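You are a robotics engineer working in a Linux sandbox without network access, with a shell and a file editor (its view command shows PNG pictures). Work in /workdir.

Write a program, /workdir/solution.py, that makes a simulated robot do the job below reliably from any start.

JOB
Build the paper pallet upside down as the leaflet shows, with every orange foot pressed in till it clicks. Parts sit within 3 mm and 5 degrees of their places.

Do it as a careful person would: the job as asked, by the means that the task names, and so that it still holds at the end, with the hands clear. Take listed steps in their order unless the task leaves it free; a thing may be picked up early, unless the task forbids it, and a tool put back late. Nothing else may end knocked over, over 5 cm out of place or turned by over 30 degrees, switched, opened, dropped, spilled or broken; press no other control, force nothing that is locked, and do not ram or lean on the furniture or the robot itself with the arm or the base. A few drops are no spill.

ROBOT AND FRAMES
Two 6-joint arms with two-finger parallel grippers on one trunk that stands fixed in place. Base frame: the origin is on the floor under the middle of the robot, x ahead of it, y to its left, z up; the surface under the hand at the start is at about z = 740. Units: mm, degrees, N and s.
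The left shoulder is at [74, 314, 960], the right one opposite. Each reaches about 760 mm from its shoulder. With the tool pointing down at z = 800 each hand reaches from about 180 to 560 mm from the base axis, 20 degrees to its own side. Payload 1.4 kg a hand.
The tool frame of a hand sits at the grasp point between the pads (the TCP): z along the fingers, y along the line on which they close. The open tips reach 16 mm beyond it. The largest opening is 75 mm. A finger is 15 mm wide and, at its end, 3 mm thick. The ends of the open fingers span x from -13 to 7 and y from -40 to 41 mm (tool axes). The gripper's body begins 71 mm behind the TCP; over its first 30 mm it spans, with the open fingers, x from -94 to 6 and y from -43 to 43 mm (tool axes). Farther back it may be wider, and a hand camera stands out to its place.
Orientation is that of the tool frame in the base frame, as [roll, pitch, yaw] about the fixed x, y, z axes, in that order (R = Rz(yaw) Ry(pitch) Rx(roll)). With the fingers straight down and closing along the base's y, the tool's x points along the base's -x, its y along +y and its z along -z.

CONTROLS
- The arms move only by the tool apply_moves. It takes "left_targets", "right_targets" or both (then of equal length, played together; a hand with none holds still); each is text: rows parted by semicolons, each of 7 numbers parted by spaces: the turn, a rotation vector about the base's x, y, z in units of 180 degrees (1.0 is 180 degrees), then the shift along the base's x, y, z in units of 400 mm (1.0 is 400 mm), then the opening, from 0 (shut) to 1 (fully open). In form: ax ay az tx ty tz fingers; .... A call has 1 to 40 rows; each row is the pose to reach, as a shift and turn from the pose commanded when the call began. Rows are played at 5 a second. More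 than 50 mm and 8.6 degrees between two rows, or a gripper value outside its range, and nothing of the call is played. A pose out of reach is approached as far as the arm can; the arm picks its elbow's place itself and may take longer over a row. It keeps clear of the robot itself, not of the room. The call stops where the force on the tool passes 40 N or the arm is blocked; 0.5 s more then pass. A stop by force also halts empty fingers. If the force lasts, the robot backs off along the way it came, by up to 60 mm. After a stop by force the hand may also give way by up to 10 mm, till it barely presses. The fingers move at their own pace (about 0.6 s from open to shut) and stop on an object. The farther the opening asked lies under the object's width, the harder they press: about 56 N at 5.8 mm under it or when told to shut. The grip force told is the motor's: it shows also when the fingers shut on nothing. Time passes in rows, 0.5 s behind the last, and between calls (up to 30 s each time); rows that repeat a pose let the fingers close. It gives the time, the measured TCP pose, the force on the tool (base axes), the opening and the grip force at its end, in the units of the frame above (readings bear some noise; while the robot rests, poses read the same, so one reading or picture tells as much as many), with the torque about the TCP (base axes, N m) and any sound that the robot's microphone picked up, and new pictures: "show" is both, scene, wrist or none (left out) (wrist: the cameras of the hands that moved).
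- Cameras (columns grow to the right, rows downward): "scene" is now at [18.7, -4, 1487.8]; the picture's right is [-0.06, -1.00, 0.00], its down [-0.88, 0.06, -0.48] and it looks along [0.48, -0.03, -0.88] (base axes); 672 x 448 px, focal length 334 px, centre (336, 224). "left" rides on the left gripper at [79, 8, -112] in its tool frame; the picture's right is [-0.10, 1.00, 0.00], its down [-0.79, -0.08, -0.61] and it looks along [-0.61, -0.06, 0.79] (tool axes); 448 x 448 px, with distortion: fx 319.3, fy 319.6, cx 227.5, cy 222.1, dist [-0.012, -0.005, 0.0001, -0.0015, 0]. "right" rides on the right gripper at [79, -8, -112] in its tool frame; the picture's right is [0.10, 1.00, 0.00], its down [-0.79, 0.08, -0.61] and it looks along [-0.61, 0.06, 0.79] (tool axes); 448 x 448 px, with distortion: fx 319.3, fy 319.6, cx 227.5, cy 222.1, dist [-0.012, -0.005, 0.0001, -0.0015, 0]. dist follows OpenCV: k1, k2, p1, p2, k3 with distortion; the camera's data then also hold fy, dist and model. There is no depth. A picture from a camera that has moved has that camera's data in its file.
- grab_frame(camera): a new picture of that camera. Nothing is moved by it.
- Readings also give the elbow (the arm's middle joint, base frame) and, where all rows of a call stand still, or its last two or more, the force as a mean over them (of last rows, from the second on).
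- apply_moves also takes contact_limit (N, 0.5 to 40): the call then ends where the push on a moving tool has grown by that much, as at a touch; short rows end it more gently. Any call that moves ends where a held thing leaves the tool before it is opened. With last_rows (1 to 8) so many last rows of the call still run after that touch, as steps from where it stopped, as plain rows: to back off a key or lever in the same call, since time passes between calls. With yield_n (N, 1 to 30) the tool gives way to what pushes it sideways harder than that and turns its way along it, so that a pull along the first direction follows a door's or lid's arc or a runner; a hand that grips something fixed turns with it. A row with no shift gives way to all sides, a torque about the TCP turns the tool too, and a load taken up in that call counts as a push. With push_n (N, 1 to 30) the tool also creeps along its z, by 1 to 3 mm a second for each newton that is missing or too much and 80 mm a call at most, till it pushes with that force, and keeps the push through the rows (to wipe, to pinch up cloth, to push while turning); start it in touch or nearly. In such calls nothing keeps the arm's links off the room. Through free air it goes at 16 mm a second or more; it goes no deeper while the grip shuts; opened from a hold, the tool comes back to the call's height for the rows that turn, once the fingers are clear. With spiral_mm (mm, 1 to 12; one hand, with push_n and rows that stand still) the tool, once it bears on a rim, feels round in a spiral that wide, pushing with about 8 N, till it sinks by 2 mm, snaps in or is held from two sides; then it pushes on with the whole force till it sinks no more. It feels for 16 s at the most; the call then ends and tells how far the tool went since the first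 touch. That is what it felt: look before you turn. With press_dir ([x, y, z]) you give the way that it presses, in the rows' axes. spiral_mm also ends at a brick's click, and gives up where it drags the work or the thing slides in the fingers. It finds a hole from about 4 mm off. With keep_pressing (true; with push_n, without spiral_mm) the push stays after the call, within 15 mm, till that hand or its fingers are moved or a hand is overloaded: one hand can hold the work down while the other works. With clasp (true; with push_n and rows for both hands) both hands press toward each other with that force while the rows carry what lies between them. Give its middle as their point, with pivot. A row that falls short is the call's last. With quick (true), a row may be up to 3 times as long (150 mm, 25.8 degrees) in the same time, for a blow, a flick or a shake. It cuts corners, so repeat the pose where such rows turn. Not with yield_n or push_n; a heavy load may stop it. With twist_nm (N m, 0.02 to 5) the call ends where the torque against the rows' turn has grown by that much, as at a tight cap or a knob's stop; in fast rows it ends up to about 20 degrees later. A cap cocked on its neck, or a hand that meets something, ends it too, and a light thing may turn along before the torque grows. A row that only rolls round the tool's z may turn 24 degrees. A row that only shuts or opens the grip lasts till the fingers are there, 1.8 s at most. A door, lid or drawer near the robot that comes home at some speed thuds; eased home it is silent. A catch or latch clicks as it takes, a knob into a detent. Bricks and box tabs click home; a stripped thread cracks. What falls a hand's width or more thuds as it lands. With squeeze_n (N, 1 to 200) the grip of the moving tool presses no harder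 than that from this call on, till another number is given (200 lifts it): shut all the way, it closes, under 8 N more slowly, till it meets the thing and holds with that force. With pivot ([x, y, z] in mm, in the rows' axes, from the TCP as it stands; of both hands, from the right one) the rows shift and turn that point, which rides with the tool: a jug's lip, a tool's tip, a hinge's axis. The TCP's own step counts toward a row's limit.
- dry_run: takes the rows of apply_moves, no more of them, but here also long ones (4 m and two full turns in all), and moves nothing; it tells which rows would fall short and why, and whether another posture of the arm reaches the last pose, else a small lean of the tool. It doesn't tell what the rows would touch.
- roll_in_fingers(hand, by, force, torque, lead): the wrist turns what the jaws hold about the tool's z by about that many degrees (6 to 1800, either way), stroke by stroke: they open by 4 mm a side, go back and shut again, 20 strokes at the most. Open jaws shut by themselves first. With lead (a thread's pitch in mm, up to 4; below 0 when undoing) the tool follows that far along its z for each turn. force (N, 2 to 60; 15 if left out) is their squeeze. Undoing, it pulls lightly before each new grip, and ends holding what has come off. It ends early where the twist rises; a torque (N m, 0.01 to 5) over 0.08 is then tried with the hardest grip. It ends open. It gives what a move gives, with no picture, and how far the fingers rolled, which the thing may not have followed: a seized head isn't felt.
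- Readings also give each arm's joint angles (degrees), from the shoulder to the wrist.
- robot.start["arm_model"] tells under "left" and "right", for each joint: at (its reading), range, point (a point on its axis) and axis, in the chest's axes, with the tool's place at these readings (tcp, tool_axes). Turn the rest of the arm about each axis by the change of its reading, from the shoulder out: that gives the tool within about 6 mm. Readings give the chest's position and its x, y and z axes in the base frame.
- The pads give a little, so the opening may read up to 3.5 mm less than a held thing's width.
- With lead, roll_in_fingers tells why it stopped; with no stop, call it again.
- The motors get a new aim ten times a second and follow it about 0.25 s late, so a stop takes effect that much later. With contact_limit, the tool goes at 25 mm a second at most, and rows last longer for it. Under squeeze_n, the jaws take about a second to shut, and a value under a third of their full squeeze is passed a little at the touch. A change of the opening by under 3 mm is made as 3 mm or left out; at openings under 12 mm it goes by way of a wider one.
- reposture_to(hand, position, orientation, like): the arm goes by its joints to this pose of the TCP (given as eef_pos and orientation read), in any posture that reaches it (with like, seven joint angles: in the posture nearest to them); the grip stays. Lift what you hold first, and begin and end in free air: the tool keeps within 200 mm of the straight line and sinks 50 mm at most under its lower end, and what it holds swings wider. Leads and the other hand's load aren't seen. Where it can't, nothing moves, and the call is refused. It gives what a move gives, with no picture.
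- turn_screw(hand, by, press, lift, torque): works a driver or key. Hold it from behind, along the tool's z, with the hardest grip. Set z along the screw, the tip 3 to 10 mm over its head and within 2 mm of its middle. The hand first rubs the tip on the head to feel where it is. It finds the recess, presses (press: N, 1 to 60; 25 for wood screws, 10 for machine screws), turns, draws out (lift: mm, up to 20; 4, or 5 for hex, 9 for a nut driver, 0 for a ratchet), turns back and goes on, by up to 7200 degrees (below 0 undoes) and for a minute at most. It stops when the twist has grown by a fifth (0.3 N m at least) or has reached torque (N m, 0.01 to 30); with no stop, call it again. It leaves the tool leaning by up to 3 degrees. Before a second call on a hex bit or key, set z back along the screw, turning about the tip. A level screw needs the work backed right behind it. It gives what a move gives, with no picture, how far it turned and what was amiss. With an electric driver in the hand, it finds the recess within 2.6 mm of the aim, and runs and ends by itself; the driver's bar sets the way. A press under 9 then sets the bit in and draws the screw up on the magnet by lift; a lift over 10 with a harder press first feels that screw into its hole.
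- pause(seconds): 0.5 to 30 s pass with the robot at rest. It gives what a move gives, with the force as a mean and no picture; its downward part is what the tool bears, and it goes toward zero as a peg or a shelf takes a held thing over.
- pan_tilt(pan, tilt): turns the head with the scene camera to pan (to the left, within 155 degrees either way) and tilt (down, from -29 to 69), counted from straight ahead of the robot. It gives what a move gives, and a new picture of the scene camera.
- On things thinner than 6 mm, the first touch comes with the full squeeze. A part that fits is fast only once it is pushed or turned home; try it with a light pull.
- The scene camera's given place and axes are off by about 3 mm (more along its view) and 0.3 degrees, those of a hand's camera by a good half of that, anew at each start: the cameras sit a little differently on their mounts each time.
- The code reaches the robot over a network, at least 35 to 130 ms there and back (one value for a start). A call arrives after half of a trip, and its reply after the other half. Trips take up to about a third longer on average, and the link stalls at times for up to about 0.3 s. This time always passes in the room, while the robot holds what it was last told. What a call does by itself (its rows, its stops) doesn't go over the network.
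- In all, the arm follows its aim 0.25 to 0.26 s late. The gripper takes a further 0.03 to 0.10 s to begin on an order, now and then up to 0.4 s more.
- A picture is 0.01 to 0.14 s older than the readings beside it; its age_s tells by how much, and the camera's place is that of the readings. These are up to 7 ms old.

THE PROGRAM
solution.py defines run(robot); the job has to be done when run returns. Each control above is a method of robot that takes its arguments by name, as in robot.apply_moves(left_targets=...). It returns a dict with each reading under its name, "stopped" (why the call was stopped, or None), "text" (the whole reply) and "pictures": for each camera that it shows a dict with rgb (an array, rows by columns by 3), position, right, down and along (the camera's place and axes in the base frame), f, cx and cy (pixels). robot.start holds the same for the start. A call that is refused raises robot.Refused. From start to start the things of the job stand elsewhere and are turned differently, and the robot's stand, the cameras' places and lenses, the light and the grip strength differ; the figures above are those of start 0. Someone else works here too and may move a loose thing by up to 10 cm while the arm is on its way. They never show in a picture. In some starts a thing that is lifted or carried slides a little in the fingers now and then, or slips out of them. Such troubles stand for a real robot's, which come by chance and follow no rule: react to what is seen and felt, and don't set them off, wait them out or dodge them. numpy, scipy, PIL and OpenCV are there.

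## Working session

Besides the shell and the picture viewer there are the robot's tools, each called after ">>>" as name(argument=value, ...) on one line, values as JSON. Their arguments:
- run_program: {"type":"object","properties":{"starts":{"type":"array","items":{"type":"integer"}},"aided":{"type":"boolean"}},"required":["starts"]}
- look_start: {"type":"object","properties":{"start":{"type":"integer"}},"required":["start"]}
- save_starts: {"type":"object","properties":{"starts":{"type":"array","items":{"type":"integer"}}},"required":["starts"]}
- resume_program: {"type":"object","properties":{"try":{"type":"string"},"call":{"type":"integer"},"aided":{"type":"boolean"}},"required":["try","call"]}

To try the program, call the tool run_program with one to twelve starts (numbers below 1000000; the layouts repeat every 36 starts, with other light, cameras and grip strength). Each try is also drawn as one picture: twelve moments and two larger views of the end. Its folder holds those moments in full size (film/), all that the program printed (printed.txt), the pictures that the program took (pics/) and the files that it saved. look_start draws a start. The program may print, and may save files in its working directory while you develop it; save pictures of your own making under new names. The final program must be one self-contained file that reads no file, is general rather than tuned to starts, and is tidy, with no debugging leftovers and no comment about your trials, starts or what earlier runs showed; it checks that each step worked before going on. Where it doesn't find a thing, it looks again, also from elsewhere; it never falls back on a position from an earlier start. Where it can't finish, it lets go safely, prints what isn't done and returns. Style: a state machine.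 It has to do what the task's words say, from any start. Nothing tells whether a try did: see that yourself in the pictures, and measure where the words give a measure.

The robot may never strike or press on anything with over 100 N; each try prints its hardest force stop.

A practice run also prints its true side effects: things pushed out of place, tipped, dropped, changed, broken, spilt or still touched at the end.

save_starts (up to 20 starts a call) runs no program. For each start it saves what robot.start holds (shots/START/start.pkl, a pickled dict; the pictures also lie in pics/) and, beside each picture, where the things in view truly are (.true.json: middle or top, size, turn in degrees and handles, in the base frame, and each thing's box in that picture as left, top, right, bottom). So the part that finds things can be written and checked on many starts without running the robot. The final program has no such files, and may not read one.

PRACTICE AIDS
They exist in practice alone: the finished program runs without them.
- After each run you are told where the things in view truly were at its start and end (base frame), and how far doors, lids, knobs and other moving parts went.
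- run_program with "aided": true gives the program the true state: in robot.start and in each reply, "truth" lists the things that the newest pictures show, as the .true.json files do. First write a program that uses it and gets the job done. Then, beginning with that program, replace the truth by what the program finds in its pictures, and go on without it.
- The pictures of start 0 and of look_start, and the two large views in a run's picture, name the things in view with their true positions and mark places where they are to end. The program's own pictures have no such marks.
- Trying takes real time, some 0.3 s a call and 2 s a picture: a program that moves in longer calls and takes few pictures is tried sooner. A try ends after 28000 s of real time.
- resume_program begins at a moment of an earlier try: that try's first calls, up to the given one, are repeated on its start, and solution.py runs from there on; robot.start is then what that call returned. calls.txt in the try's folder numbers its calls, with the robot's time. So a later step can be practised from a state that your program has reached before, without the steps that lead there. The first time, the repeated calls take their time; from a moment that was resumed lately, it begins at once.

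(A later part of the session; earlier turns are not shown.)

>>> run_program(starts=[116,152,188,121,122,124,128,129,148,150,173,178], aided=true)

```text
start 116: the program ran to its end; ended at 1639 s after 859 calls; force stops 0; side effects: none; picture: runs/041_start116/film.png
truly, at the start (base frame, mm): pallet deck middle [525.0, -30.0, 750.0], turned -90.0 degrees; pallet core middle [336.0, 51.0, 770.0], turned -86.0 degrees; pallet core middle [375.0, 307.0, 770.0], turned 69.0 degrees; pallet core middle [420.0, 474.0, 770.0], turned 155.0 degrees; pallet core middle [704.0, 220.0, 770.0], turned -68.0 degrees; pallet core middle [352.0, 464.0, 770.0], turned -177.0 degrees; pallet core middle [486.0, 234.0, 770.0], turned -28.0 degrees; pallet runner middle [485.0, -293.0, 748.0], turned -93.0 degrees; pallet runner middle [535.0, -388.0, 748.0], turned -85.0 degrees; pallet foot middle [463.0, 391.0, 761.0], turned 101.0 degrees; pallet foot middle [569.0, 370.0, 761.0], turned 26.0 degrees; pallet foot middle [572.0, 238.0, 761.0], turned 136.0 degrees; pallet foot middle [731.0, 102.0, 761.0], turned 179.0 degrees; pallet foot middle [707.0, 313.0, 761.0], turned -20.0 degrees; pallet foot middle [721.0, 434.0, 761.0], turned 65.0 degrees
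truly, at the end (base frame, mm): pallet deck middle [492.0, -32.0, 750.0], turned -90.0 degrees; pallet core middle [383.0, -192.0, 780.0], turned -102.0 degrees; pallet core middle [603.0, -31.0, 780.0], turned 47.0 degrees; pallet core middle [603.0, -191.0, 780.0], turned -161.0 degrees; pallet core middle [382.0, -32.0, 780.0], turned 125.0 degrees; pallet core middle [602.0, 129.0, 780.0], turned -64.0 degrees; pallet runner middle [492.0, 129.0, 812.0], turned -90.0 degrees; pallet runner middle [493.0, -191.0, 812.0], turned -90.0 degrees; pallet runner middle [492.0, -32.0, 812.0], turned 90.0 degrees; pallet foot middle [382.0, -32.0, 791.0], turned 158.0 degrees; pallet foot middle [383.0, -192.0, 793.0], turned 52.0 degrees; pallet foot middle [382.0, 128.0, 791.0], turned 113.0 degrees; pallet foot middle [515.0, 511.0, 760.0], turned 56.0 degrees; pallet foot middle [446.0, 300.0, 761.0], turned -84.0 degrees; pallet foot middle [446.0, -392.0, 781.0], turned 156.0 degrees
Trouble: the right arm stopped: stopped in row 6 (right hand): the held thing left the tool; the commanded pose is now the measured one
Trouble: a foot is not where it was let go
Trouble: the right arm stopped: stopped in row 7 (right hand): the held thing left the tool; the commanded pose is now the measured one
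Trouble: a runner is gone from before the fingers
Trouble: a runner is gone from before the fingers
Trouble: a runner is gone from before the fingers
Trouble: a foot does not go in
Trouble: a foot does not go in
Trouble: a foot does not go in
Trouble: a foot does not go in
Trouble: a foot is gone from before the fingers
Trouble: the left arm stopped: out of reach
Not done: 4 of the foot parts not in place, 4 feet not clicked in
calls 859 robot s 1638.5 real s 1040 cpu 96

start 152: the program ran to its end; ended at 1321 s after 668 calls; force stops 0; side effects: none; picture: runs/041_start152/film.png
truly, at the start (base frame, mm): pallet deck middle [525.0, -30.0, 750.0], turned -90.0 degrees; pallet core middle [336.0, 51.0, 770.0], turned -86.0 degrees; pallet core middle [375.0, 307.0, 770.0], turned 69.0 degrees; pallet core middle [420.0, 474.0, 770.0], turned 155.0 degrees; pallet core middle [704.0, 220.0, 770.0], turned -68.0 degrees; pallet core middle [352.0, 464.0, 770.0], turned -177.0 degrees; pallet core middle [486.0, 234.0, 770.0], turned -28.0 degrees; pallet runner middle [485.0, -293.0, 748.0], turned -93.0 degrees; pallet runner middle [535.0, -388.0, 748.0], turned -85.0 degrees; pallet foot middle [463.0, 391.0, 761.0], turned 101.0 degrees; pallet foot middle [569.0, 370.0, 761.0], turned 26.0 degrees; pallet foot middle [572.0, 238.0, 761.0], turned 136.0 degrees; pallet foot middle [731.0, 102.0, 761.0], turned 179.0 degrees; pallet foot middle [707.0, 313.0, 761.0], turned -20.0 degrees; pallet foot middle [721.0, 434.0, 761.0], turned 65.0 degrees
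truly, at the end (base frame, mm): pallet deck middle [491.0, -32.0, 750.0], turned -90.0 degrees; pallet core middle [602.0, -31.0, 780.0], turned 51.0 degrees; pallet runner middle [492.0, -32.0, 812.0], turned -89.0 degrees; pallet runner middle [491.0, 128.0, 812.0], turned -90.0 degrees; pallet runner middle [493.0, -191.0, 812.0], turned 90.0 degrees; pallet foot middle [600.0, 129.0, 791.0], turned 151.0 degrees; pallet foot middle [382.0, -192.0, 791.0], turned 49.0 degrees; pallet foot middle [601.0, -31.0, 791.0], turned 3.0 degrees; pallet foot middle [381.0, -32.0, 791.0], turned 95.0 degrees; pallet foot middle [602.0, -191.0, 791.0], turned -38.0 degrees; pallet foot middle [380.0, 128.0, 791.0], turned 170.0 degrees
Trouble: the right arm stopped: stopped in row 7 (right hand): the held thing left the tool; the commanded pose is now the measured one
Trouble: the left arm stopped: stopped in row 7 (left hand): the held thing left the tool; the commanded pose is now the measured one
The pallet is built, and all six feet clicked.
calls 668 robot s 1320.7 real s 794 cpu 81

start 188: the program ran to its end; ended at 1373 s after 691 calls; force stops 0; side effects: none; picture: runs/041_start188/film.png
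truly, at the start (base frame, mm): pallet deck middle [525.0, -30.0, 750.0], turned -90.0 degrees; pallet core middle [336.0, 51.0, 770.0], turned -86.0 degrees; pallet core middle [375.0, 307.0, 770.0], turned 69.0 degrees; pallet core middle [420.0, 474.0, 770.0], turned 155.0 degrees; pallet core middle [704.0, 220.0, 770.0], turned -68.0 degrees; pallet core middle [352.0, 464.0, 770.0], turned -177.0 degrees; pallet core middle [486.0, 234.0, 770.0], turned -28.0 degrees; pallet runner middle [485.0, -293.0, 748.0], turned -93.0 degrees; pallet runner middle [535.0, -388.0, 748.0], turned -85.0 degrees; pallet foot middle [463.0, 391.0, 761.0], turned 101.0 degrees; pallet foot middle [569.0, 370.0, 761.0], turned 26.0 degrees; pallet foot middle [572.0, 238.0, 761.0], turned 136.0 degrees; pallet foot middle [731.0, 102.0, 761.0], turned 179.0 degrees; pallet foot middle [707.0, 313.0, 761.0], turned -20.0 degrees; pallet foot middle [721.0, 434.0, 761.0], turned 65.0 degrees
truly, at the end (base frame, mm): pallet deck middle [491.0, -33.0, 750.0], turned -90.0 degrees; pallet core middle [382.0, -193.0, 780.0], turned 60.0 degrees; pallet core middle [601.0, -192.0, 780.0], turned -166.0 degrees; pallet core middle [381.0, -33.0, 780.0], turned 130.0 degrees; pallet runner middle [491.0, -32.0, 812.0], turned -89.0 degrees; pallet runner middle [490.0, 128.0, 812.0], turned -90.0 degrees; pallet runner middle [491.0, -193.0, 812.0], turned 90.0 degrees; pallet foot middle [600.0, 128.0, 791.0], turned 152.0 degrees; pallet foot middle [382.0, -193.0, 791.0], turned 46.0 degrees; pallet foot middle [381.0, -33.0, 791.0], turned -148.0 degrees; pallet foot middle [602.0, -192.0, 791.0], turned -73.0 degrees; pallet foot middle [601.0, -32.0, 791.0], turned 83.0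 degrees; pallet foot middle [380.0, 127.0, 791.0], turned 138.0 degrees
The pallet is built, and all six feet clicked.
calls 691 robot s 1373.3 real s 847 cpu 81

start 121: the program ran to its end; ended at 1387 s after 729 calls; force stops 0; side effects: none; picture: runs/041_start121/film.png
truly, at the start (base frame, mm): pallet deck middle [475.0, -30.0, 750.0], turned -90.0 degrees; pallet core middle [397.0, 411.0, 770.0], turned -84.0 degrees; pallet core middle [755.0, 394.0, 770.0], turned -30.0 degrees; pallet core middle [282.0, 151.0, 770.0], turned -4.0 degrees; pallet core middle [343.0, 221.0, 770.0], turned 71.0 degrees; pallet core middle [396.0, 322.0, 770.0], turned -137.0 degrees; pallet core middle [655.0, 517.0, 770.0], turned -82.0 degrees; pallet runner middle [493.0, -299.0, 748.0], turned -90.0 degrees; pallet runner middle [457.0, -401.0, 748.0], turned -89.0 degrees; pallet foot middle [499.0, 225.0, 761.0], turned -38.0 degrees; pallet foot middle [511.0, 411.0, 761.0], turned 55.0 degrees; pallet foot middle [467.0, 473.0, 761.0], turned -111.0 degrees; pallet foot middle [691.0, 218.0, 761.0], turned -8.0 degrees; pallet foot middle [671.0, 308.0, 761.0], turned 102.0 degrees; pallet foot middle [550.0, 345.0, 761.0], turned 68.0 degrees
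truly, at the end (base frame, mm): pallet deck middle [476.0, -30.0, 750.0], turned -90.0 degrees; pallet core middle [586.0, -30.0, 780.0], turned -135.0 degrees; pallet runner middle [476.0, -189.0, 812.0], turned -90.0 degrees; pallet runner middle [476.0, -29.0, 812.0], turned -90.0 degrees; pallet runner middle [476.0, 131.0, 812.0], turned 90.0 degrees; pallet foot middle [366.0, 131.0, 791.0], turned 95.0 degrees; pallet foot middle [366.0, -29.0, 791.0], turned 173.0 degrees; pallet foot middle [586.0, 130.0, 791.0], turned -153.0 degrees; pallet foot middle [586.0, -190.0, 791.0], turned -98.0 degrees; pallet foot middle [586.0, -30.0, 791.0], turned -31.0 degrees; pallet foot middle [366.0, -189.0, 791.0], turned 61.0 degrees
Trouble: the fingers missed a foot
Trouble: a runner does not go in
Trouble: a runner does not sit in its place
The pallet is built, and all six feet clicked.
calls 729 robot s 1386.7 real s 855 cpu 84

start 122: the program ran to its end; ended at 1098 s after 578 calls; force stops 0; side effects: none; picture: runs/041_start122/film.png
truly, at the start (base frame, mm): pallet deck middle [475.0, -80.0, 750.0], turned -90.0 degrees; pallet core middle [270.0, 61.0, 770.0], turned -72.0 degrees; pallet core middle [443.0, 335.0, 770.0], turned -83.0 degrees; pallet core middle [298.0, 368.0, 770.0], turned 91.0 degrees; pallet core middle [468.0, 184.0, 770.0], turned 170.0 degrees; pallet core middle [369.0, 329.0, 770.0], turned 19.0 degrees; pallet core middle [545.0, 236.0, 770.0], turned -91.0 degrees; pallet runner middle [451.0, -353.0, 748.0], turned -90.0 degrees; pallet runner middle [558.0, -588.0, 748.0], turned -61.0 degrees; pallet runner middle [561.0, -443.0, 748.0], turned 90.0 degrees; pallet foot middle [361.0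, 195.0, 761.0], turned -115.0 degrees; pallet foot middle [484.0, 479.0, 761.0], turned -106.0 degrees; pallet foot middle [530.0, 319.0, 761.0], turned 133.0 degrees; pallet foot middle [670.0, 200.0, 761.0], turned -118.0 degrees; pallet foot middle [682.0, 297.0, 761.0], turned 15.0 degrees; pallet foot middle [761.0, 372.0, 761.0], turned -10.0 degrees
truly, at the end (base frame, mm): pallet deck middle [476.0, -80.0, 750.0], turned -90.0 degrees; pallet core middle [367.0, -239.0, 780.0], turned -130.0 degrees; pallet core middle [367.0, -79.0, 780.0], turned -141.0 degrees; pallet core middle [367.0, 81.0, 780.0], turned -143.0 degrees; pallet core middle [587.0, 80.0, 780.0], turned 140.0 degrees; pallet core middle [587.0, -239.0, 780.0], turned -151.0 degrees; pallet runner middle [477.0, -80.0, 812.0], turned -90.0 degrees; pallet runner middle [477.0, -240.0, 812.0], turned -90.0 degrees; pallet runner middle [477.0, 80.0, 812.0], turned 90.0 degrees; pallet foot middle [366.0, -80.0, 791.0], turned 147.0 degrees; pallet foot middle [366.0, -240.0, 791.0], turned 143.0 degrees; pallet foot middle [586.0, 80.0, 791.0], turned 79.0 degrees; pallet foot middle [586.0, -80.0, 791.0], turned 176.0 degrees; pallet foot middle [366.0, 80.0, 791.0], turned 107.0 degrees; pallet foot middle [586.0, -240.0, 791.0], turned -103.0 degrees
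Trouble: a foot does not sit in its place
The pallet is built, and all six feet clicked.
calls 578 robot s 1097.7 real s 681 cpu 59

start 124: the program ran to its end; ended at 1101 s after 611 calls; force stops 0; side effects: none; picture: runs/041_start124/film.png
truly, at the start (base frame, mm): pallet deck middle [491.0, 19.0, 750.0], turned -84.0 degrees; pallet core middle [355.0, 293.0, 770.0], turned 102.0 degrees; pallet core middle [543.0, 387.0, 770.0], turned 87.0 degrees; pallet core middle [366.0, 409.0, 770.0], turned -22.0 degrees; pallet core middle [284.0, 452.0, 770.0], turned 79.0 degrees; pallet core middle [270.0, 232.0, 770.0], turned -63.0 degrees; pallet core middle [280.0, 374.0, 770.0], turned -87.0 degrees; pallet runner middle [425.0, -242.0, 748.0], turned -90.0 degrees; pallet runner middle [425.0, -323.0, 748.0], turned -87.0 degrees; pallet runner middle [539.0, -425.0, 748.0], turned -95.0 degrees; pallet foot middle [450.0, 309.0, 761.0], turned 113.0 degrees; pallet foot middle [437.0, 420.0, 781.0], turned -84.0 degrees; pallet foot middle [730.0, 336.0, 761.0], turned -92.0 degrees; pallet foot middle [449.0, 532.0, 761.0], turned 69.0 degrees; pallet foot middle [624.0, 330.0, 761.0], turned -140.0 degrees
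truly, at the end (base frame, mm): pallet deck middle [491.0, 19.0, 750.0], turned -84.0 degrees; pallet core middle [398.0, -151.0, 780.0], turned 7.0 degrees; pallet core middle [601.0, 31.0, 780.0], turned -44.0 degrees; pallet core middle [382.0, 8.0, 780.0], turned 32.0 degrees; pallet core middle [617.0, -128.0, 780.0], turned -134.0 degrees; pallet runner middle [492.0, 19.0, 812.0], turned -84.0 degrees; pallet runner middle [508.0, -140.0, 812.0], turned -84.0 degrees; pallet runner middle [475.0, 178.0, 812.0], turned -84.0 degrees; pallet foot middle [398.0, -151.0, 791.0], turned 161.0 degrees; pallet foot middle [584.0, 190.0, 791.0], turned 149.0 degrees; pallet foot middle [365.0, 167.0, 791.0], turned -124.0 degrees; pallet foot middle [617.0, -128.0, 791.0], turned 35.0 degrees; pallet foot middle [382.0, 8.0, 791.0], turned -105.0 degrees; pallet foot middle [600.0, 31.0, 791.0], turned 152.0 degrees
Trouble: a core is gone from before the fingers
Trouble: a runner does not go in
The pallet is built, and all six feet clicked.
calls 611 robot s 1101.0 real s 700 cpu 51

start 128: the program ran to its end; ended at 1007 s after 544 calls; force stops 0; side effects: none; picture: runs/041_start128/film.png
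truly, at the start (base frame, mm): pallet deck middle [333.0, -87.0, 750.0], turned -88.0 degrees; pallet core middle [210.0, 242.0, 770.0], turned 25.0 degrees; pallet core middle [224.0, 317.0, 770.0], turned -86.0 degrees; pallet core middle [547.0, 329.0, 770.0], turned -131.0 degrees; pallet core middle [370.0, 466.0, 770.0], turned -48.0 degrees; pallet core middle [298.0, 299.0, 770.0], turned 28.0 degrees; pallet core middle [278.0, 472.0, 770.0], turned -110.0 degrees; pallet runner middle [348.0, -345.0, 748.0], turned -92.0 degrees; pallet runner middle [358.0, -433.0, 748.0], turned -94.0 degrees; pallet foot middle [295.0, 221.0, 761.0], turned 150.0 degrees; pallet foot middle [424.0, 299.0, 761.0], turned -6.0 degrees; pallet foot middle [443.0, 394.0, 761.0], turned 118.0 degrees; pallet foot middle [494.0, 228.0, 761.0], turned -103.0 degrees; pallet foot middle [567.0, 133.0, 761.0], turned 88.0 degrees; pallet foot middle [666.0, 378.0, 761.0], turned 1.0 degrees
truly, at the end (base frame, mm): pallet deck middle [333.0, -87.0, 750.0], turned -88.0 degrees; pallet core middle [230.0, -250.0, 780.0], turned 6.0 degrees; pallet core middle [223.0, -91.0, 780.0], turned -65.0 degrees; pallet core middle [444.0, -83.0, 780.0], turned -180.0 degrees; pallet core middle [217.0, 70.0, 780.0], turned 165.0 degrees; pallet core middle [438.0, 77.0, 780.0], turned -38.0 degrees; pallet core middle [449.0, -242.0, 780.0], turned 111.0 degrees; pallet runner middle [333.0, -87.0, 812.0], turned -88.0 degrees; pallet runner middle [327.0, 74.0, 812.0], turned -88.0 degrees; pallet runner middle [339.0, -246.0, 812.0], turned -88.0 degrees; pallet foot middle [223.0, -91.0, 791.0], turned -15.0 degrees; pallet foot middle [217.0, 69.0, 791.0], turned 89.0 degrees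; pallet foot middle [437.0, 77.0, 791.0], turned 115.0 degrees; pallet foot middle [449.0, -242.0, 791.0], turned 131.0 degrees; pallet foot middle [229.0, -251.0, 791.0], turned -137.0 degrees; pallet foot middle [443.0, -83.0, 791.0], turned -68.0 degrees
Trouble: the deck is not where it was
The pallet is built, and all six feet clicked.
calls 544 robot s 1007.3 real s 633 cpu 49

start 129: the program ran to its end; ended at 884 s after 482 calls; force stops 0; side effects: none; picture: runs/041_start129/film.png
truly, at the start (base frame, mm): pallet deck middle [366.0, -92.0, 750.0], turned -88.0 degrees; pallet core middle [212.0, 180.0, 770.0], turned 68.0 degrees; pallet core middle [371.0, 273.0, 770.0], turned 60.0 degrees; pallet core middle [460.0, 230.0, 770.0], turned -14.0 degrees; pallet core middle [326.0, 197.0, 770.0], turned -34.0 degrees; pallet core middle [555.0, 445.0, 770.0], turned -101.0 degrees; pallet core middle [632.0, 370.0, 770.0], turned 31.0 degrees; pallet runner middle [376.0, -352.0, 748.0], turned -90.0 degrees; pallet runner middle [375.0, -431.0, 748.0], turned -90.0 degrees; pallet foot middle [364.0, 438.0, 761.0], turned -129.0 degrees; pallet foot middle [595.0, 276.0, 761.0], turned 71.0 degrees; pallet foot middle [595.0, 174.0, 761.0], turned 30.0 degrees; pallet foot middle [593.0, 85.0, 761.0], turned 25.0 degrees; pallet foot middle [474.0, 341.0, 761.0], turned 100.0 degrees; pallet foot middle [226.0, 483.0, 761.0], turned 101.0 degrees
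truly, at the end (base frame, mm): pallet deck middle [367.0, -92.0, 750.0], turned -88.0 degrees; pallet core middle [262.0, -255.0, 780.0], turned 44.0 degrees; pallet core middle [473.0, 72.0, 780.0], turned -33.0 degrees; pallet core middle [477.0, -88.0, 780.0], turned -160.0 degrees; pallet core middle [482.0, -249.0, 780.0], turned -51.0 degrees; pallet runner middle [367.0, -92.0, 812.0], turned -88.0 degrees; pallet runner middle [372.0, -253.0, 812.0], turned -88.0 degrees; pallet runner middle [362.0, 68.0, 812.0], turned 92.0 degrees; pallet foot middle [476.0, -89.0, 791.0], turned 172.0 degrees; pallet foot middle [257.0, -95.0, 791.0], turned 38.0 degrees; pallet foot middle [252.0, 65.0, 791.0], turned 85.0 degrees; pallet foot middle [481.0, -249.0, 791.0], turned 150.0 degrees; pallet foot middle [472.0, 71.0, 791.0], turned 162.0 degrees; pallet foot middle [261.0, -255.0, 791.0], turned 33.0 degrees
The pallet is built, and all six feet clicked.
calls 482 robot s 884.0 real s 536 cpu 35

start 148: the program ran to its end; ended at 1257 s after 672 calls; force stops 0; side effects: none; picture: runs/041_start148/film.png
truly, at the start (base frame, mm): pallet deck middle [490.0, -21.0, 750.0], turned -87.0 degrees; pallet core middle [317.0, 262.0, 770.0], turned 2.0 degrees; pallet core middle [521.0, 419.0, 770.0], turned 166.0 degrees; pallet core middle [371.0, 466.0, 770.0], turned -87.0 degrees; pallet core middle [412.0, 246.0, 770.0], turned -101.0 degrees; pallet core middle [698.0, 474.0, 770.0], turned 58.0 degrees; pallet core middle [623.0, 441.0, 770.0], turned -175.0 degrees; pallet runner middle [523.0, -279.0, 748.0], turned -89.0 degrees; pallet runner middle [488.0, -405.0, 748.0], turned 97.0 degrees; pallet foot middle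 [500.0, 330.0, 761.0], turned 70.0 degrees; pallet foot middle [385.0, 364.0, 761.0], turned 51.0 degrees; pallet foot middle [685.0, 262.0, 761.0], turned -56.0 degrees; pallet foot middle [553.0, 240.0, 761.0], turned 2.0 degrees; pallet foot middle [666.0, 159.0, 761.0], turned 178.0 degrees; pallet foot middle [485.0, 501.0, 761.0], turned -162.0 degrees
truly, at the end (base frame, mm): pallet deck middle [451.0, -25.0, 750.0], turned -87.0 degrees; pallet core middle [333.0, 130.0, 780.0], turned -23.0 degrees; pallet core middle [350.0, -190.0, 780.0], turned 33.0 degrees; pallet core middle [552.0, 140.0, 780.0], turned -132.0 degrees; pallet core middle [342.0, -30.0, 780.0], turned -144.0 degrees; pallet runner middle [442.0, 135.0, 812.0], turned -87.0 degrees; pallet runner middle [452.0, -25.0, 812.0], turned 93.0 degrees; pallet runner middle [459.0, -184.0, 812.0], turned -87.0 degrees; pallet foot middle [341.0, -30.0, 791.0], turned 169.0 degrees; pallet foot middle [553.0, 140.0, 791.0], turned -117.0 degrees; pallet foot middle [561.0, -19.0, 791.0], turned 178.0 degrees; pallet foot middle [333.0, 129.0, 791.0], turned 110.0 degrees; pallet foot middle [569.0, -179.0, 791.0], turned 147.0 degrees; pallet foot middle [349.0, -190.0, 791.0], turned 78.0 degrees
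The pallet is built, and all six feet clicked.
calls 672 robot s 1257.3 real s 752 cpu 59

start 150: the program ran to its end; ended at 935 s after 519 calls; force stops 0; side effects: none; picture: runs/041_start150/film.png
truly, at the start (base frame, mm): pallet deck middle [395.0, -41.0, 750.0], turned -88.0 degrees; pallet core middle [275.0, 246.0, 770.0], turned -22.0 degrees; pallet core middle [332.0, 405.0, 770.0], turned -172.0 degrees; pallet core middle [342.0, 514.0, 770.0], turned 121.0 degrees; pallet core middle [594.0, 46.0, 770.0], turned 95.0 degrees; pallet core middle [446.0, 451.0, 770.0], turned -96.0 degrees; pallet core middle [542.0, 434.0, 770.0], turned 37.0 degrees; pallet runner middle [413.0, -300.0, 748.0], turned -89.0 degrees; pallet runner middle [450.0, -422.0, 748.0], turned -90.0 degrees; pallet runner middle [384.0, -558.0, 748.0], turned 102.0 degrees; pallet foot middle [369.0, 208.0, 761.0], turned -103.0 degrees; pallet foot middle [508.0, 307.0, 761.0], turned -144.0 degrees; pallet foot middle [411.0, 313.0, 761.0], turned -89.0 degrees; pallet foot middle [256.0, 364.0, 761.0], turned 21.0 degrees; pallet foot middle [604.0, 260.0, 761.0], turned 134.0 degrees; pallet foot middle [638.0, 387.0, 761.0], turned -58.0 degrees
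truly, at the end (base frame, mm): pallet deck middle [395.0, -41.0, 750.0], turned -88.0 degrees; pallet core middle [278.0, 114.0, 780.0], turned 70.0 degrees; pallet core middle [286.0, -45.0, 780.0], turned 110.0 degrees; pallet core middle [498.0, 123.0, 780.0], turned 57.0 degrees; pallet core middle [292.0, -205.0, 780.0], turned 177.0 degrees; pallet runner middle [402.0, -200.0, 812.0], turned -88.0 degrees; pallet runner middle [388.0, 119.0, 812.0], turned -88.0 degrees; pallet runner middle [396.0, -41.0, 812.0], turned 92.0 degrees; pallet foot middle [505.0, -36.0, 791.0], turned -137.0 degrees; pallet foot middle [286.0, -46.0, 791.0], turned 31.0 degrees; pallet foot middle [279.0, 114.0, 791.0], turned 32.0 degrees; pallet foot middle [498.0, 124.0, 791.0], turned 169.0 degrees; pallet foot middle [292.0, -206.0, 791.0], turned 16.0 degrees; pallet foot middle [512.0, -196.0, 791.0], turned 166.0 degrees
The pallet is built, and all six feet clicked.
calls 519 robot s 935.2 real s 594 cpu 41

start 173: the program ran to its end; ended at 949 s after 508 calls; force stops 0; side effects: none; picture: runs/041_start173/film.png
truly, at the start (base frame, mm): pallet deck middle [411.0, -79.0, 750.0], turned -95.0 degrees; pallet core middle [419.0, 336.0, 770.0], turned 81.0 degrees; pallet core middle [340.0, 367.0, 770.0], turned 91.0 degrees; pallet core middle [304.0, 471.0, 770.0], turned -168.0 degrees; pallet core middle [275.0, 205.0, 770.0], turned -33.0 degrees; pallet core middle [270.0, 312.0, 770.0], turned -4.0 degrees; pallet core middle [337.0, 298.0, 770.0], turned -161.0 degrees; pallet runner middle [498.0, -356.0, 748.0], turned -90.0 degrees; pallet runner middle [425.0, -431.0, 748.0], turned -90.0 degrees; pallet runner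 middle [472.0, -549.0, 748.0], turned -100.0 degrees; pallet foot middle [601.0, 220.0, 761.0], turned 89.0 degrees; pallet foot middle [420.0, 466.0, 761.0], turned 124.0 degrees; pallet foot middle [363.0, 204.0, 761.0], turned -107.0 degrees; pallet foot middle [735.0, 272.0, 761.0], turned -1.0 degrees; pallet foot middle [473.0, 258.0, 761.0], turned -168.0 degrees; pallet foot middle [509.0, 379.0, 761.0], turned 167.0 degrees
truly, at the end (base frame, mm): pallet deck middle [412.0, -79.0, 750.0], turned -95.0 degrees; pallet core middle [522.0, -87.0, 780.0], turned 24.0 degrees; pallet runner middle [413.0, -78.0, 812.0], turned -95.0 degrees; pallet runner middle [425.0, 81.0, 812.0], turned -95.0 degrees; pallet runner middle [400.0, -238.0, 812.0], turned -94.0 degrees; pallet foot middle [521.0, -88.0, 791.0], turned 149.0 degrees; pallet foot middle [508.0, -247.0, 791.0], turned 1.0 degrees; pallet foot middle [289.0, -229.0, 791.0], turned 119.0 degrees; pallet foot middle [315.0, 90.0, 791.0], turned -122.0 degrees; pallet foot middle [535.0, 72.0, 791.0], turned 87.0 degrees; pallet foot middle [302.0, -69.0, 791.0], turned 10.0 degrees
The pallet is built, and all six feet clicked.
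calls 508 robot s 948.9 real s 588 cpu 37

start 178: the program ran to its end; ended at 1126 s after 592 calls; force stops 0; side effects: none; picture: runs/041_start178/film.png
truly, at the start (base frame, mm): pallet deck middle [406.0, 16.0, 750.0], turned -90.0 degrees; pallet core middle [619.0, 458.0, 770.0], turned -172.0 degrees; pallet core middle [250.0, 379.0, 770.0], turned 95.0 degrees; pallet core middle [434.0, 551.0, 770.0], turned 16.0 degrees; pallet core middle [393.0, 300.0, 770.0], turned -71.0 degrees; pallet core middle [290.0, 534.0, 770.0], turned -175.0 degrees; pallet core middle [487.0, 265.0, 770.0], turned -48.0 degrees; pallet runner middle [419.0, -244.0, 748.0], turned -94.0 degrees; pallet runner middle [447.0, -332.0, 748.0], turned -91.0 degrees; pallet runner middle [491.0, -447.0, 748.0], turned -91.0 degrees; pallet foot middle [622.0, 27.0, 761.0], turned -131.0 degrees; pallet foot middle [351.0, 428.0, 761.0], turned 86.0 degrees; pallet foot middle [455.0, 451.0, 781.0], turned -100.0 degrees; pallet foot middle [618.0, 250.0, 761.0], turned 179.0 degrees; pallet foot middle [736.0, 411.0, 761.0], turned -175.0 degrees; pallet foot middle [562.0, 342.0, 761.0], turned -75.0 degrees
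truly, at the end (base frame, mm): pallet deck middle [406.0, 16.0, 750.0], turned -90.0 degrees; pallet core middle [515.0, -144.0, 780.0], turned 94.0 degrees; pallet runner middle [405.0, -144.0, 812.0], turned -90.0 degrees; pallet runner middle [406.0, 16.0, 812.0], turned -90.0 degrees; pallet runner middle [408.0, 176.0, 812.0], turned -91.0 degrees; pallet foot middle [515.0, -145.0, 791.0], turned 149.0 degrees; pallet foot middle [295.0, -143.0, 791.0], turned 33.0 degrees; pallet foot middle [298.0, 177.0, 791.0], turned -148.0 degrees; pallet foot middle [516.0, 15.0, 791.0], turned -148.0 degrees; pallet foot middle [518.0, 175.0, 791.0], turned 102.0 degrees; pallet foot middle [296.0, 17.0, 791.0], turned 128.0 degrees
Trouble: the left arm stopped: stopped in row 6 (left hand): the held thing left the tool; the commanded pose is now the measured one
Trouble: a core is not where it was
The pallet is built, and all six feet clicked.
calls 592 robot s 1126.1 real s 716 cpu 57
```

```bash
cd /workdir && grep "PLAN\|TROUBLE\|lost\|found [cfri]\|CALL" runs/041_start116/log.txt | cut -c1-150 | awk '$1>330' | head -90
```

```text
347 PLAN foot left [571.3 373.9 761. ] -> [ 403.1 -110.6  801. ]  a35 l-72 s0 k0 4.7
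365 PLAN foot right [ 405.3 -110.   801. ] -> [ 383.9 -190.7  829. ] slot a35 l-12 s0 k0 0.2
385 TROUBLE a foot is not where it was let go
387 lost core [ 384.2 -191.3  780. ] seated 0.8239130434782608
387 PLAN runner right [ 494.7 -191.2  812. ] -> [ 440. -450.  748.]  a0 l-15 s0 k0 1.5
403 found in slot core [ 383.8 -191.2  780. ] [94.7 70.  42.1 27.4 37.1 42.4 42.8 36.5 47.6 34.9 37.4 13.5 17.9  9.4 13.3 31.6 41.6 32.7 37.7 19.6  7.
403 PLAN core right [ 385.2 -191.5  780. ] -> [ 383.8 -191.2  780. ] slot a16 l0 s0 k0 0.1
407 PLAN runner right [ 434.8 -450.4  748. ] -> [ 493.8 -190.6  812. ] slot a-45 l-18 s0 k0 2.8
432 lost core [ 386.4 -191.8  780. ] seated 0.7559395248380125
432 PLAN runner right [ 494.1 -190.8  812. ] -> [ 440. -450.  748.]  a0 l-15 s0 k0 1.5
448 found in slot core [ 385.2 -191.3  780. ] [92.8 70.  41.4 28.9 40.  46.8 46.6 40.1 39.9 34.4 38.8 10.5 13.4  3.7 10.  28.1 42.5 32.9 36.6 22.5  5.
448 PLAN core right [ 385.5 -191.8  780. ] -> [ 385.2 -191.3  780. ] slot a16 l0 s0 k0 0.1
452 PLAN runner right [ 434.1 -451.5  748. ] -> [ 495.2 -190.5  812. ] slot a-45 l-18 s0 k0 3.8
459    CALL apply_moves {} {'stopped': 'stopped in row 7 (right hand): the held thing left the tool; the commanded pose is now the measured one'}
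459 TROUBLE the right arm stopped: stopped in row 7 (right hand): the held thing left the tool; the commanded pose is now the measured one
462 found runner [ 432.4 -451.3  748. ] [0. 0. 1.] 0.84
462 PLAN runner right [ 432.4 -451.3  748. ] -> [ 495.2 -190.5  812. ] slot a-60 l0 s0 k0 2.2
468 TROUBLE a runner is gone from before the fingers
471 PLAN runner right [ 432.6 -451.4  748. ] -> [ 495.2 -190.5  812. ] slot a-30 l-36 s0 k0 3.8
477 TROUBLE a runner is gone from before the fingers
480 PLAN runner right [ 434.  -451.5  748. ] -> [ 495.2 -190.5  812. ] slot a-90 l0 s0 k0 5.1
486 TROUBLE a runner is gone from before the fingers
489 PLAN runner right [ 431.8 -451.3  748. ] -> [ 495.2 -190.5  812. ] slot a30 l-18 s0 k0 6.2
510 lost core [ 384.3 -191.4  780. ] seated 0.7580993520518353
510 PLAN runner right [ 494.4 -190.2  812. ] -> [ 440. -450.  748.]  a0 l-15 s0 k0 1.5
526 found in slot core [ 383.6 -190.9  780. ] [96.2 70.9 40.8 26.8 41.6 40.8 42.8 44.1 51.1 31.3 30.9 10.5 14.9 10.6 12.7 29.6 38.5 30.9 37.1 17.7  6.
526 PLAN core right [ 385.2 -191.3  780. ] -> [ 383.6 -190.9  780. ] slot a16 l0 s0 k0 0.1
530 PLAN runner right [ 437.3 -452.7  748. ] -> [ 493.6 -190.4  812. ] slot a-45 l-18 s0 k0 5.8
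579 PLAN foot left [572.6 239.7 761. ] -> [440. 286. 761.]  a35 l84 s6 k0 1.0
595 PLAN foot left [437.8 295.7 761.1] -> [402.3  49.5 801. ]  a35 l30 s0 k0 3.8
611 PLAN foot left [407.2  53.1 801. ] -> [382.1 129.5 829. ] slot a35 l-12 s0 k0 0.3
633 PLAN foot left [463.9 392.4 761. ] -> [440. 300. 761.]  a35 l-96 s0 k0 1.0
649 PLAN foot left [444.3 300.9 761.4] -> [382.3 -30.1 829. ] slot a35 l-48 s0 k0 1.2
671 PLAN foot left [709.4 318.4 761. ] -> [642.2 317.2 761. ]  a0 l0 s0 k0 1.1
682 lost foot [708.4 316.6 761. ] [79.] [0.]
682 found foot [638.9 311.8 761. ] [-0.3  1.   0.1] 0.91
682 PLAN foot left [720.8 437.1 761. ] -> [440. 300. 761.]  a35 l36 s6 k18 1.6
700 PLAN foot left [445.3 287.8 761.4] -> [492.3  50.1 801. ]  a35 l30 s0 k0 3.7
716 PLAN foot right [490.   47.6 801. ] -> [ 382.8 -190.1  829. ] slot a35 l-24 s0 k0 0.6
732 TROUBLE a foot does not go in
741 PLAN foot right [ 437.9 -454.   781. ] -> [ 382.8 -190.1  829. ] slot a35 l-12 s0 k0 1.2
755 TROUBLE a foot does not go in
764 PLAN foot right [ 438.4 -451.3  781. ] -> [ 382.8 -190.1  829. ] slot a35 l-6 s0 k0 2.3
778 TROUBLE a foot does not go in
787 PLAN foot right [ 438.3 -449.   781. ] -> [ 382.8 -190.1  829. ] slot a35 l-6 s0 k0 3.3
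801 TROUBLE a foot does not go in
810 PLAN foot right [ 439.1 -452.5  781. ] -> [ 382.8 -190.1  829. ] slot a35 l-6 s0 k0 4.5
816 TROUBLE a foot is gone from before the fingers
819 lost foot [ 439.1 -453.3  781. ] [70.] [0.]
819 PLAN foot left [640.2 310.7 761. ] -> [440. 300. 761.]  a35 l60 s6 k0 1.8
830    CALL apply_moves {} {'left hand out of reach, approached as far as the arm can': "row 1 (row 1: the arm can't take that pose from this posture;
830 TROUBLE the left arm stopped: out of reach
845    CALL apply_moves {} {'heard': 'snap'}
855    CALL apply_moves {} {'heard': 'snap'}
```

```bash
cd /workdir && sed -n 1,94p src/g_pallet.py; awk '($1>=380 && $1<=387) || ($1>=462 && $1<=468) || ($1>=810 && $1<=831)' runs/041_start116/log.txt | cut -c1-260; python dev/ov.py runs/041_start116 385,387,466,468,732,816,819 0.95
```

```text
# ------------------------------------------------------------------ pallet

STEPS = ("core", "runner", "foot")
CORE_SEAT = DECK_HALF[2] - RECESS_DEPTH + CORE_HALF
RUNNER_SEAT = CORE_SEAT + CORE_HALF - RUNNER_BORE_DEPTH + RUNNER_HALF[2]
FOOT_SEAT = RUNNER_SEAT + RUNNER_HALF[2] - FLANGE_UNDER
MARKS = {"core": [(0, 0, -CORE_HALF), (0, 0, CORE_HALF)], "runner": [(-HOLE_OUT, 0, 0), (HOLE_OUT, 0, 0)],
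         "foot": [(0, 0, FLANGE_UNDER)]}
PLAY = {"core": 1.3, "runner": 1.0, "foot": 0.0}
MARGINS = {"core": 0.0, "runner": 4.0, "foot": 0.0}  # A touch on its end tips a seated runner off.
LET_GO = {"core": 0.0, "runner": 0.0, "foot": 38.0}
FIRST_TOUCH = {"core": RECESS_DEPTH, "runner": RUNNER_BORE_DEPTH, "foot": FOOT_HALF + FLANGE_UNDER - LET_GO["foot"]}


class Slot:
    """A place of the finished pallet, the slots that it rests on, and the part that fills it."""

    def __init__(self, kind, deck, on_deck, supports=()):
        self.kind, self.deck, self.on_deck, self.supports = kind, deck, on_deck, supports
        self.part, self.clicked, self.presses = None, False, 0
        self.seen_empty, self.best_match, self.alarms = False, 0.0, 0

    @property
    def at(self):
        return self.deck.at @ self.on_deck

    @property
    def release(self):
        """The pose in which the hand lets the part go."""
        return raised(self.at, LET_GO[self.kind])

    @property
    def aim(self):
        """The pose of release, as the parts beneath truly lie."""
        aim, beneath = self.release, [slot.part for slot in self.supports]
        if self.kind == "runner":
            first, second = (core.place for core in beneath)
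            aim = pose(np.r_[(first + second)[:2] / 2, aim[2, 3]], rot_z(heading(second - first)))
        elif self.kind == "foot":
            aim[:2, 3] = min(carry(beneath[0].at, MARKS["runner"]), key=lambda hole: np.linalg.norm(hole - aim[:3, 3]))[:2]
        return aim

    def trial(self, part, failed):
        """The pose to aim the part at, ever farther to alternate sides after so many failed tries."""
        way = rot_z(heading(self.at[:3, 0]) + (180 if self.kind == "runner" else 137) * failed)[:, 0]
        return shifted(nearest_pose(part, self.aim), way * min(1.8 * failed, 1.2 + 0.5 * failed))

    def heights(self, part):
        """How far the part's marks lie above the pose of release."""
        return carry(part.at, MARKS[self.kind])[:, 2] - carry(nearest_pose(part, self.release), MARKS[self.kind])[:, 2]

    def holds(self, part):
        """Whether the part sits in this slot, as far as pictures can tell."""
        off = carry(part.at, MARKS[self.kind]) - carry(nearest_pose(part, self.at), MARKS[self.kind])
        return np.linalg.norm(off[:, :2], axis=1).max() < 6 and off[:, 2].max() < {"core": 4, "runner": 3, "foot": 8}[self.kind]

    def settled(self, part):
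        """The part's pose as far as this slot allows it."""
        middle = np.r_[self.aim[:2, 3], self.at[2, 3]]
        off = (part.place - middle) * [1, 1, 0]
        return pose(middle + unit(off) * min(np.linalg.norm(off), PLAY[self.kind]), rot_z(heading(part.at[:, 0])))

    def guesses(self):
        """The poses that a part may have come to here: seated, on the rim, or caught in it askew."""
        poses = [self.at, raised(self.at, {"core": RECESS_DEPTH, "runner": RUNNER_BORE_DEPTH, "foot": 30}[self.kind])]
        for out, up, tilt, ways in ((5, 5, 15, SPINS[::4]), (21, 4, 61, SPINS[::2])) if self.kind == "core" else ():
            poses += [nudged(self.at, np.r_[out * way + up * UP, tilt * np.cross(UP, way)]) for way in ways[:, :3, 0]]
        return poses

    def shows(self, view):
        """What the hole for a core or a foot shows: "hole" if it is plainly empty, "foot", or None."""
        if self.kind == "core":
            return "hole" if shows_floor(view, self.at[:3, 3] - CORE_HALF * UP) else None
        top = raised(self.supports[0].part.at, RUNNER_HALF[2])
        pixels = view.pixels(np.vstack([np.r_[self.aim[:2, 3], top[2, 3]], carry(top, [(x, 18, 0) for x in (-70, 0, 70)])]))
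        light, redness = view.sample(view.light, pixels), view.sample(view.redness, pixels)
        return "hole" if light[0] < np.median(light[1:]) - 1.05 else "foot" if redness[0] > 0.45 else None

    @property
    def ready(self):
        return self.part is None and all(support.part for support in self.supports)

    def fill(self, part):
        if self.part:
            self.part.margin = 0.0
        self.part, self.clicked, self.presses, self.best_match = part, False, 0, 0.0
        if part:
            part.at, part.margin = self.settled(part), MARGINS[self.kind]


def pallet_slots(deck):
    cores = {(x, y): Slot("core", deck, pose((x, y, CORE_SEAT))) for x, y in HOLES}
381       fit 0.84 [32.] [ 0.2  0.5 -0.2  0.2 -0.   0. ]
381    look d49/52 r38/46 c1/2 r50/51 [-0.1  0.3  0.2 -0.1  0.   0.1]
381    peck 1 [ 0.1  1.1 20.9  0.3 -0.6  0. ] [20.9] [-0.8 -0.2  1.6]
381       truth [383.0, -193.0, 850.0] tilt 1 mine-truth [ 2.6  0.9 -0.1] my tilt 0.7 deck [493.0, -32.0] -90.0
384 == check
385    look d50/50 r94/108 c1/1 r90/93 [-0.3 -0.4  0.4 -0.1  0.1 -0. ]
385       fit 0.42 [36.] [-0.8  0.2 -0.   0.   0.   0. ]
385       fit 0.38 [34.] [ 0.3 -0.4  0.  -0.9 -2.2 -0. ]
385       fit 0.47 [34.] [ 1.   0.2 -0.7 -0.3 -3.6 -0. ]
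385       fit 0.42 [36.] [ 0.4 -0.3  0.   0.   0.  -0. ]
385       fit 0.4 [25.] [ 0.9 -0.8  0.7 -0.4 -2.   0. ]
385       fit 0.31 [32.] [ 3.6 -1.7  0.9 -1.9 -6.  -0. ]
385       fit 0.08 [36.] [ 0.4 -2.1 -0.   0.   0.  -0. ]
385       fit 0.34 [41.] [-2.9 -2.6 -4.8  4.7 -8.7 -0. ]
385       fit 0.55 [53.] [  5.5   2.6 -11.5  11.  -19.2  -0. ]
385 TROUBLE a foot is not where it was let go
385 == recover
385 == survey
387 deck 1.6256147070441784 1.0
387 lost core [ 384.2 -191.3  780. ] seated 0.8239130434782608
387    world [493.0, -32.0, 750.0] -90.0 [-0.1  1.4] missing [1, 0, 1] bad []
387 == plan
387 PLAN runner right [ 494.7 -191.2  812. ] -> [ 440. -450.  748.]  a0 l-15 s0 k0 1.5
387 == sight
462 deck 1.2426521001781339 1.0
462 found runner [ 432.4 -451.3  748. ] [0. 0. 1.] 0.84
462    world [493.0, -32.0, 750.0] -90.0 [1.  1.5] missing [0, 0, 1] bad []
462 == plan
462 PLAN runner right [ 432.4 -451.3  748. ] -> [ 495.2 -190.5  812. ] slot a-60 l0 s0 k0 2.2
462 == sight
464    look r108/141 [ 1.  -0.2  1.6 -0.1 -0.3  0. ]
464 == take
464    found [ 5.1 -3.   0.   0.   0.  -0.2] gap 3.5
466    look IMPLAUSIBLE  [ 0.  0.  0. -0. -0. -0.]
468    look IMPLAUSIBLE  [-0.  0.  0.  0.  0.  0.]
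468 TROUBLE a runner is gone from before the fingers
468 == recover
810 deck 0.25839631019923104 1.0
810    world [492.0, -32.0, 750.0] -90.0 [0.4 2.1] missing [0, 0, 1] bad [('core', [382.0, -30.0, 780.0], ([382.0, 129.0, 780.0], 0)), ('core', [383.0, -190.0, 780.0], ([603.0, -191.0, 780.0], 0))]
810 == plan
810 PLAN foot right [ 439.1 -452.5  781. ] -> [ 382.8 -190.1  829. ] slot a35 l-6 s0 k0 4.5
810 == sight
812    look f43/51 [-0.3  0.4 -0.4  0.1  0.1  0. ]
812 == take
812    found [-0.1 -0.8  0.   0.   0.   0. ] gap 8.4
814    look IMPLAUSIBLE  [ 0.  0.  0.  0.  0. -0.]
816    look IMPLAUSIBLE  [ 0.  0.  0. -0. -0.  0.]
816 TROUBLE a foot is gone from before the fingers
816 == recover
817 == survey
819 deck 0.2176780178041895 1.0
819 lost foot [ 439.1 -453.3  781. ] [70.] [0.]
819    world [492.0, -32.0, 750.0] -90.0 [0.4 2.1] missing [0, 0, 2] bad [('core', [382.0, -30.0, 780.0], ([382.0, 129.0, 780.0], 0)), ('core', [383.0, -190.0, 780.0], ([603.0, -191.0, 780.0], 0))]
819 == plan
819 PLAN foot left [640.2 310.7 761. ] -> [440. 300. 761.]  a35 l60 s6 k0 1.8
819 == sight
821    look d25/26 r23/38 c1/2 f59/66 [ 3.3  0.5  6.4  0.2 -1.1 -0.1]
821 == take
821    found [-3.1  1.4  0.  -0.   0.   1.5] gap 6.5
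823    look IMPLAUSIBLE d17/21 c1/1 [ -7.4  -4.7 -11.2  -0.2   1.9  -0.6]
825    look d16/18 c1/1 f35/43 [-2.9  3.3 -2.2 -0.2  0.5  0.1]
826    approach [ 0.8 -1.9 -1.9]
827    gripped 47.1
829       fit 0.6 [30.] [-2.5 -1.1 -1.7  0.1  0.1 -0.3]
829       fit 0.57 [30.] [-1.8 -4.2 -5.7  2.6  1.7 -1.9]
829    look d7/13 [ 0.1  0.3 -0.2  0.  -0.  -0. ]
829 == set_down
830    CALL apply_moves {} {'left hand out of reach, approached as far as the arm can': "row 1 (row 1: the arm can't take that pose from this posture; short by 28.0 mm and 4.0 degrees)"}
830 TROUBLE the left arm stopped: out of reach
830 == give_up
830 == set_aside
```

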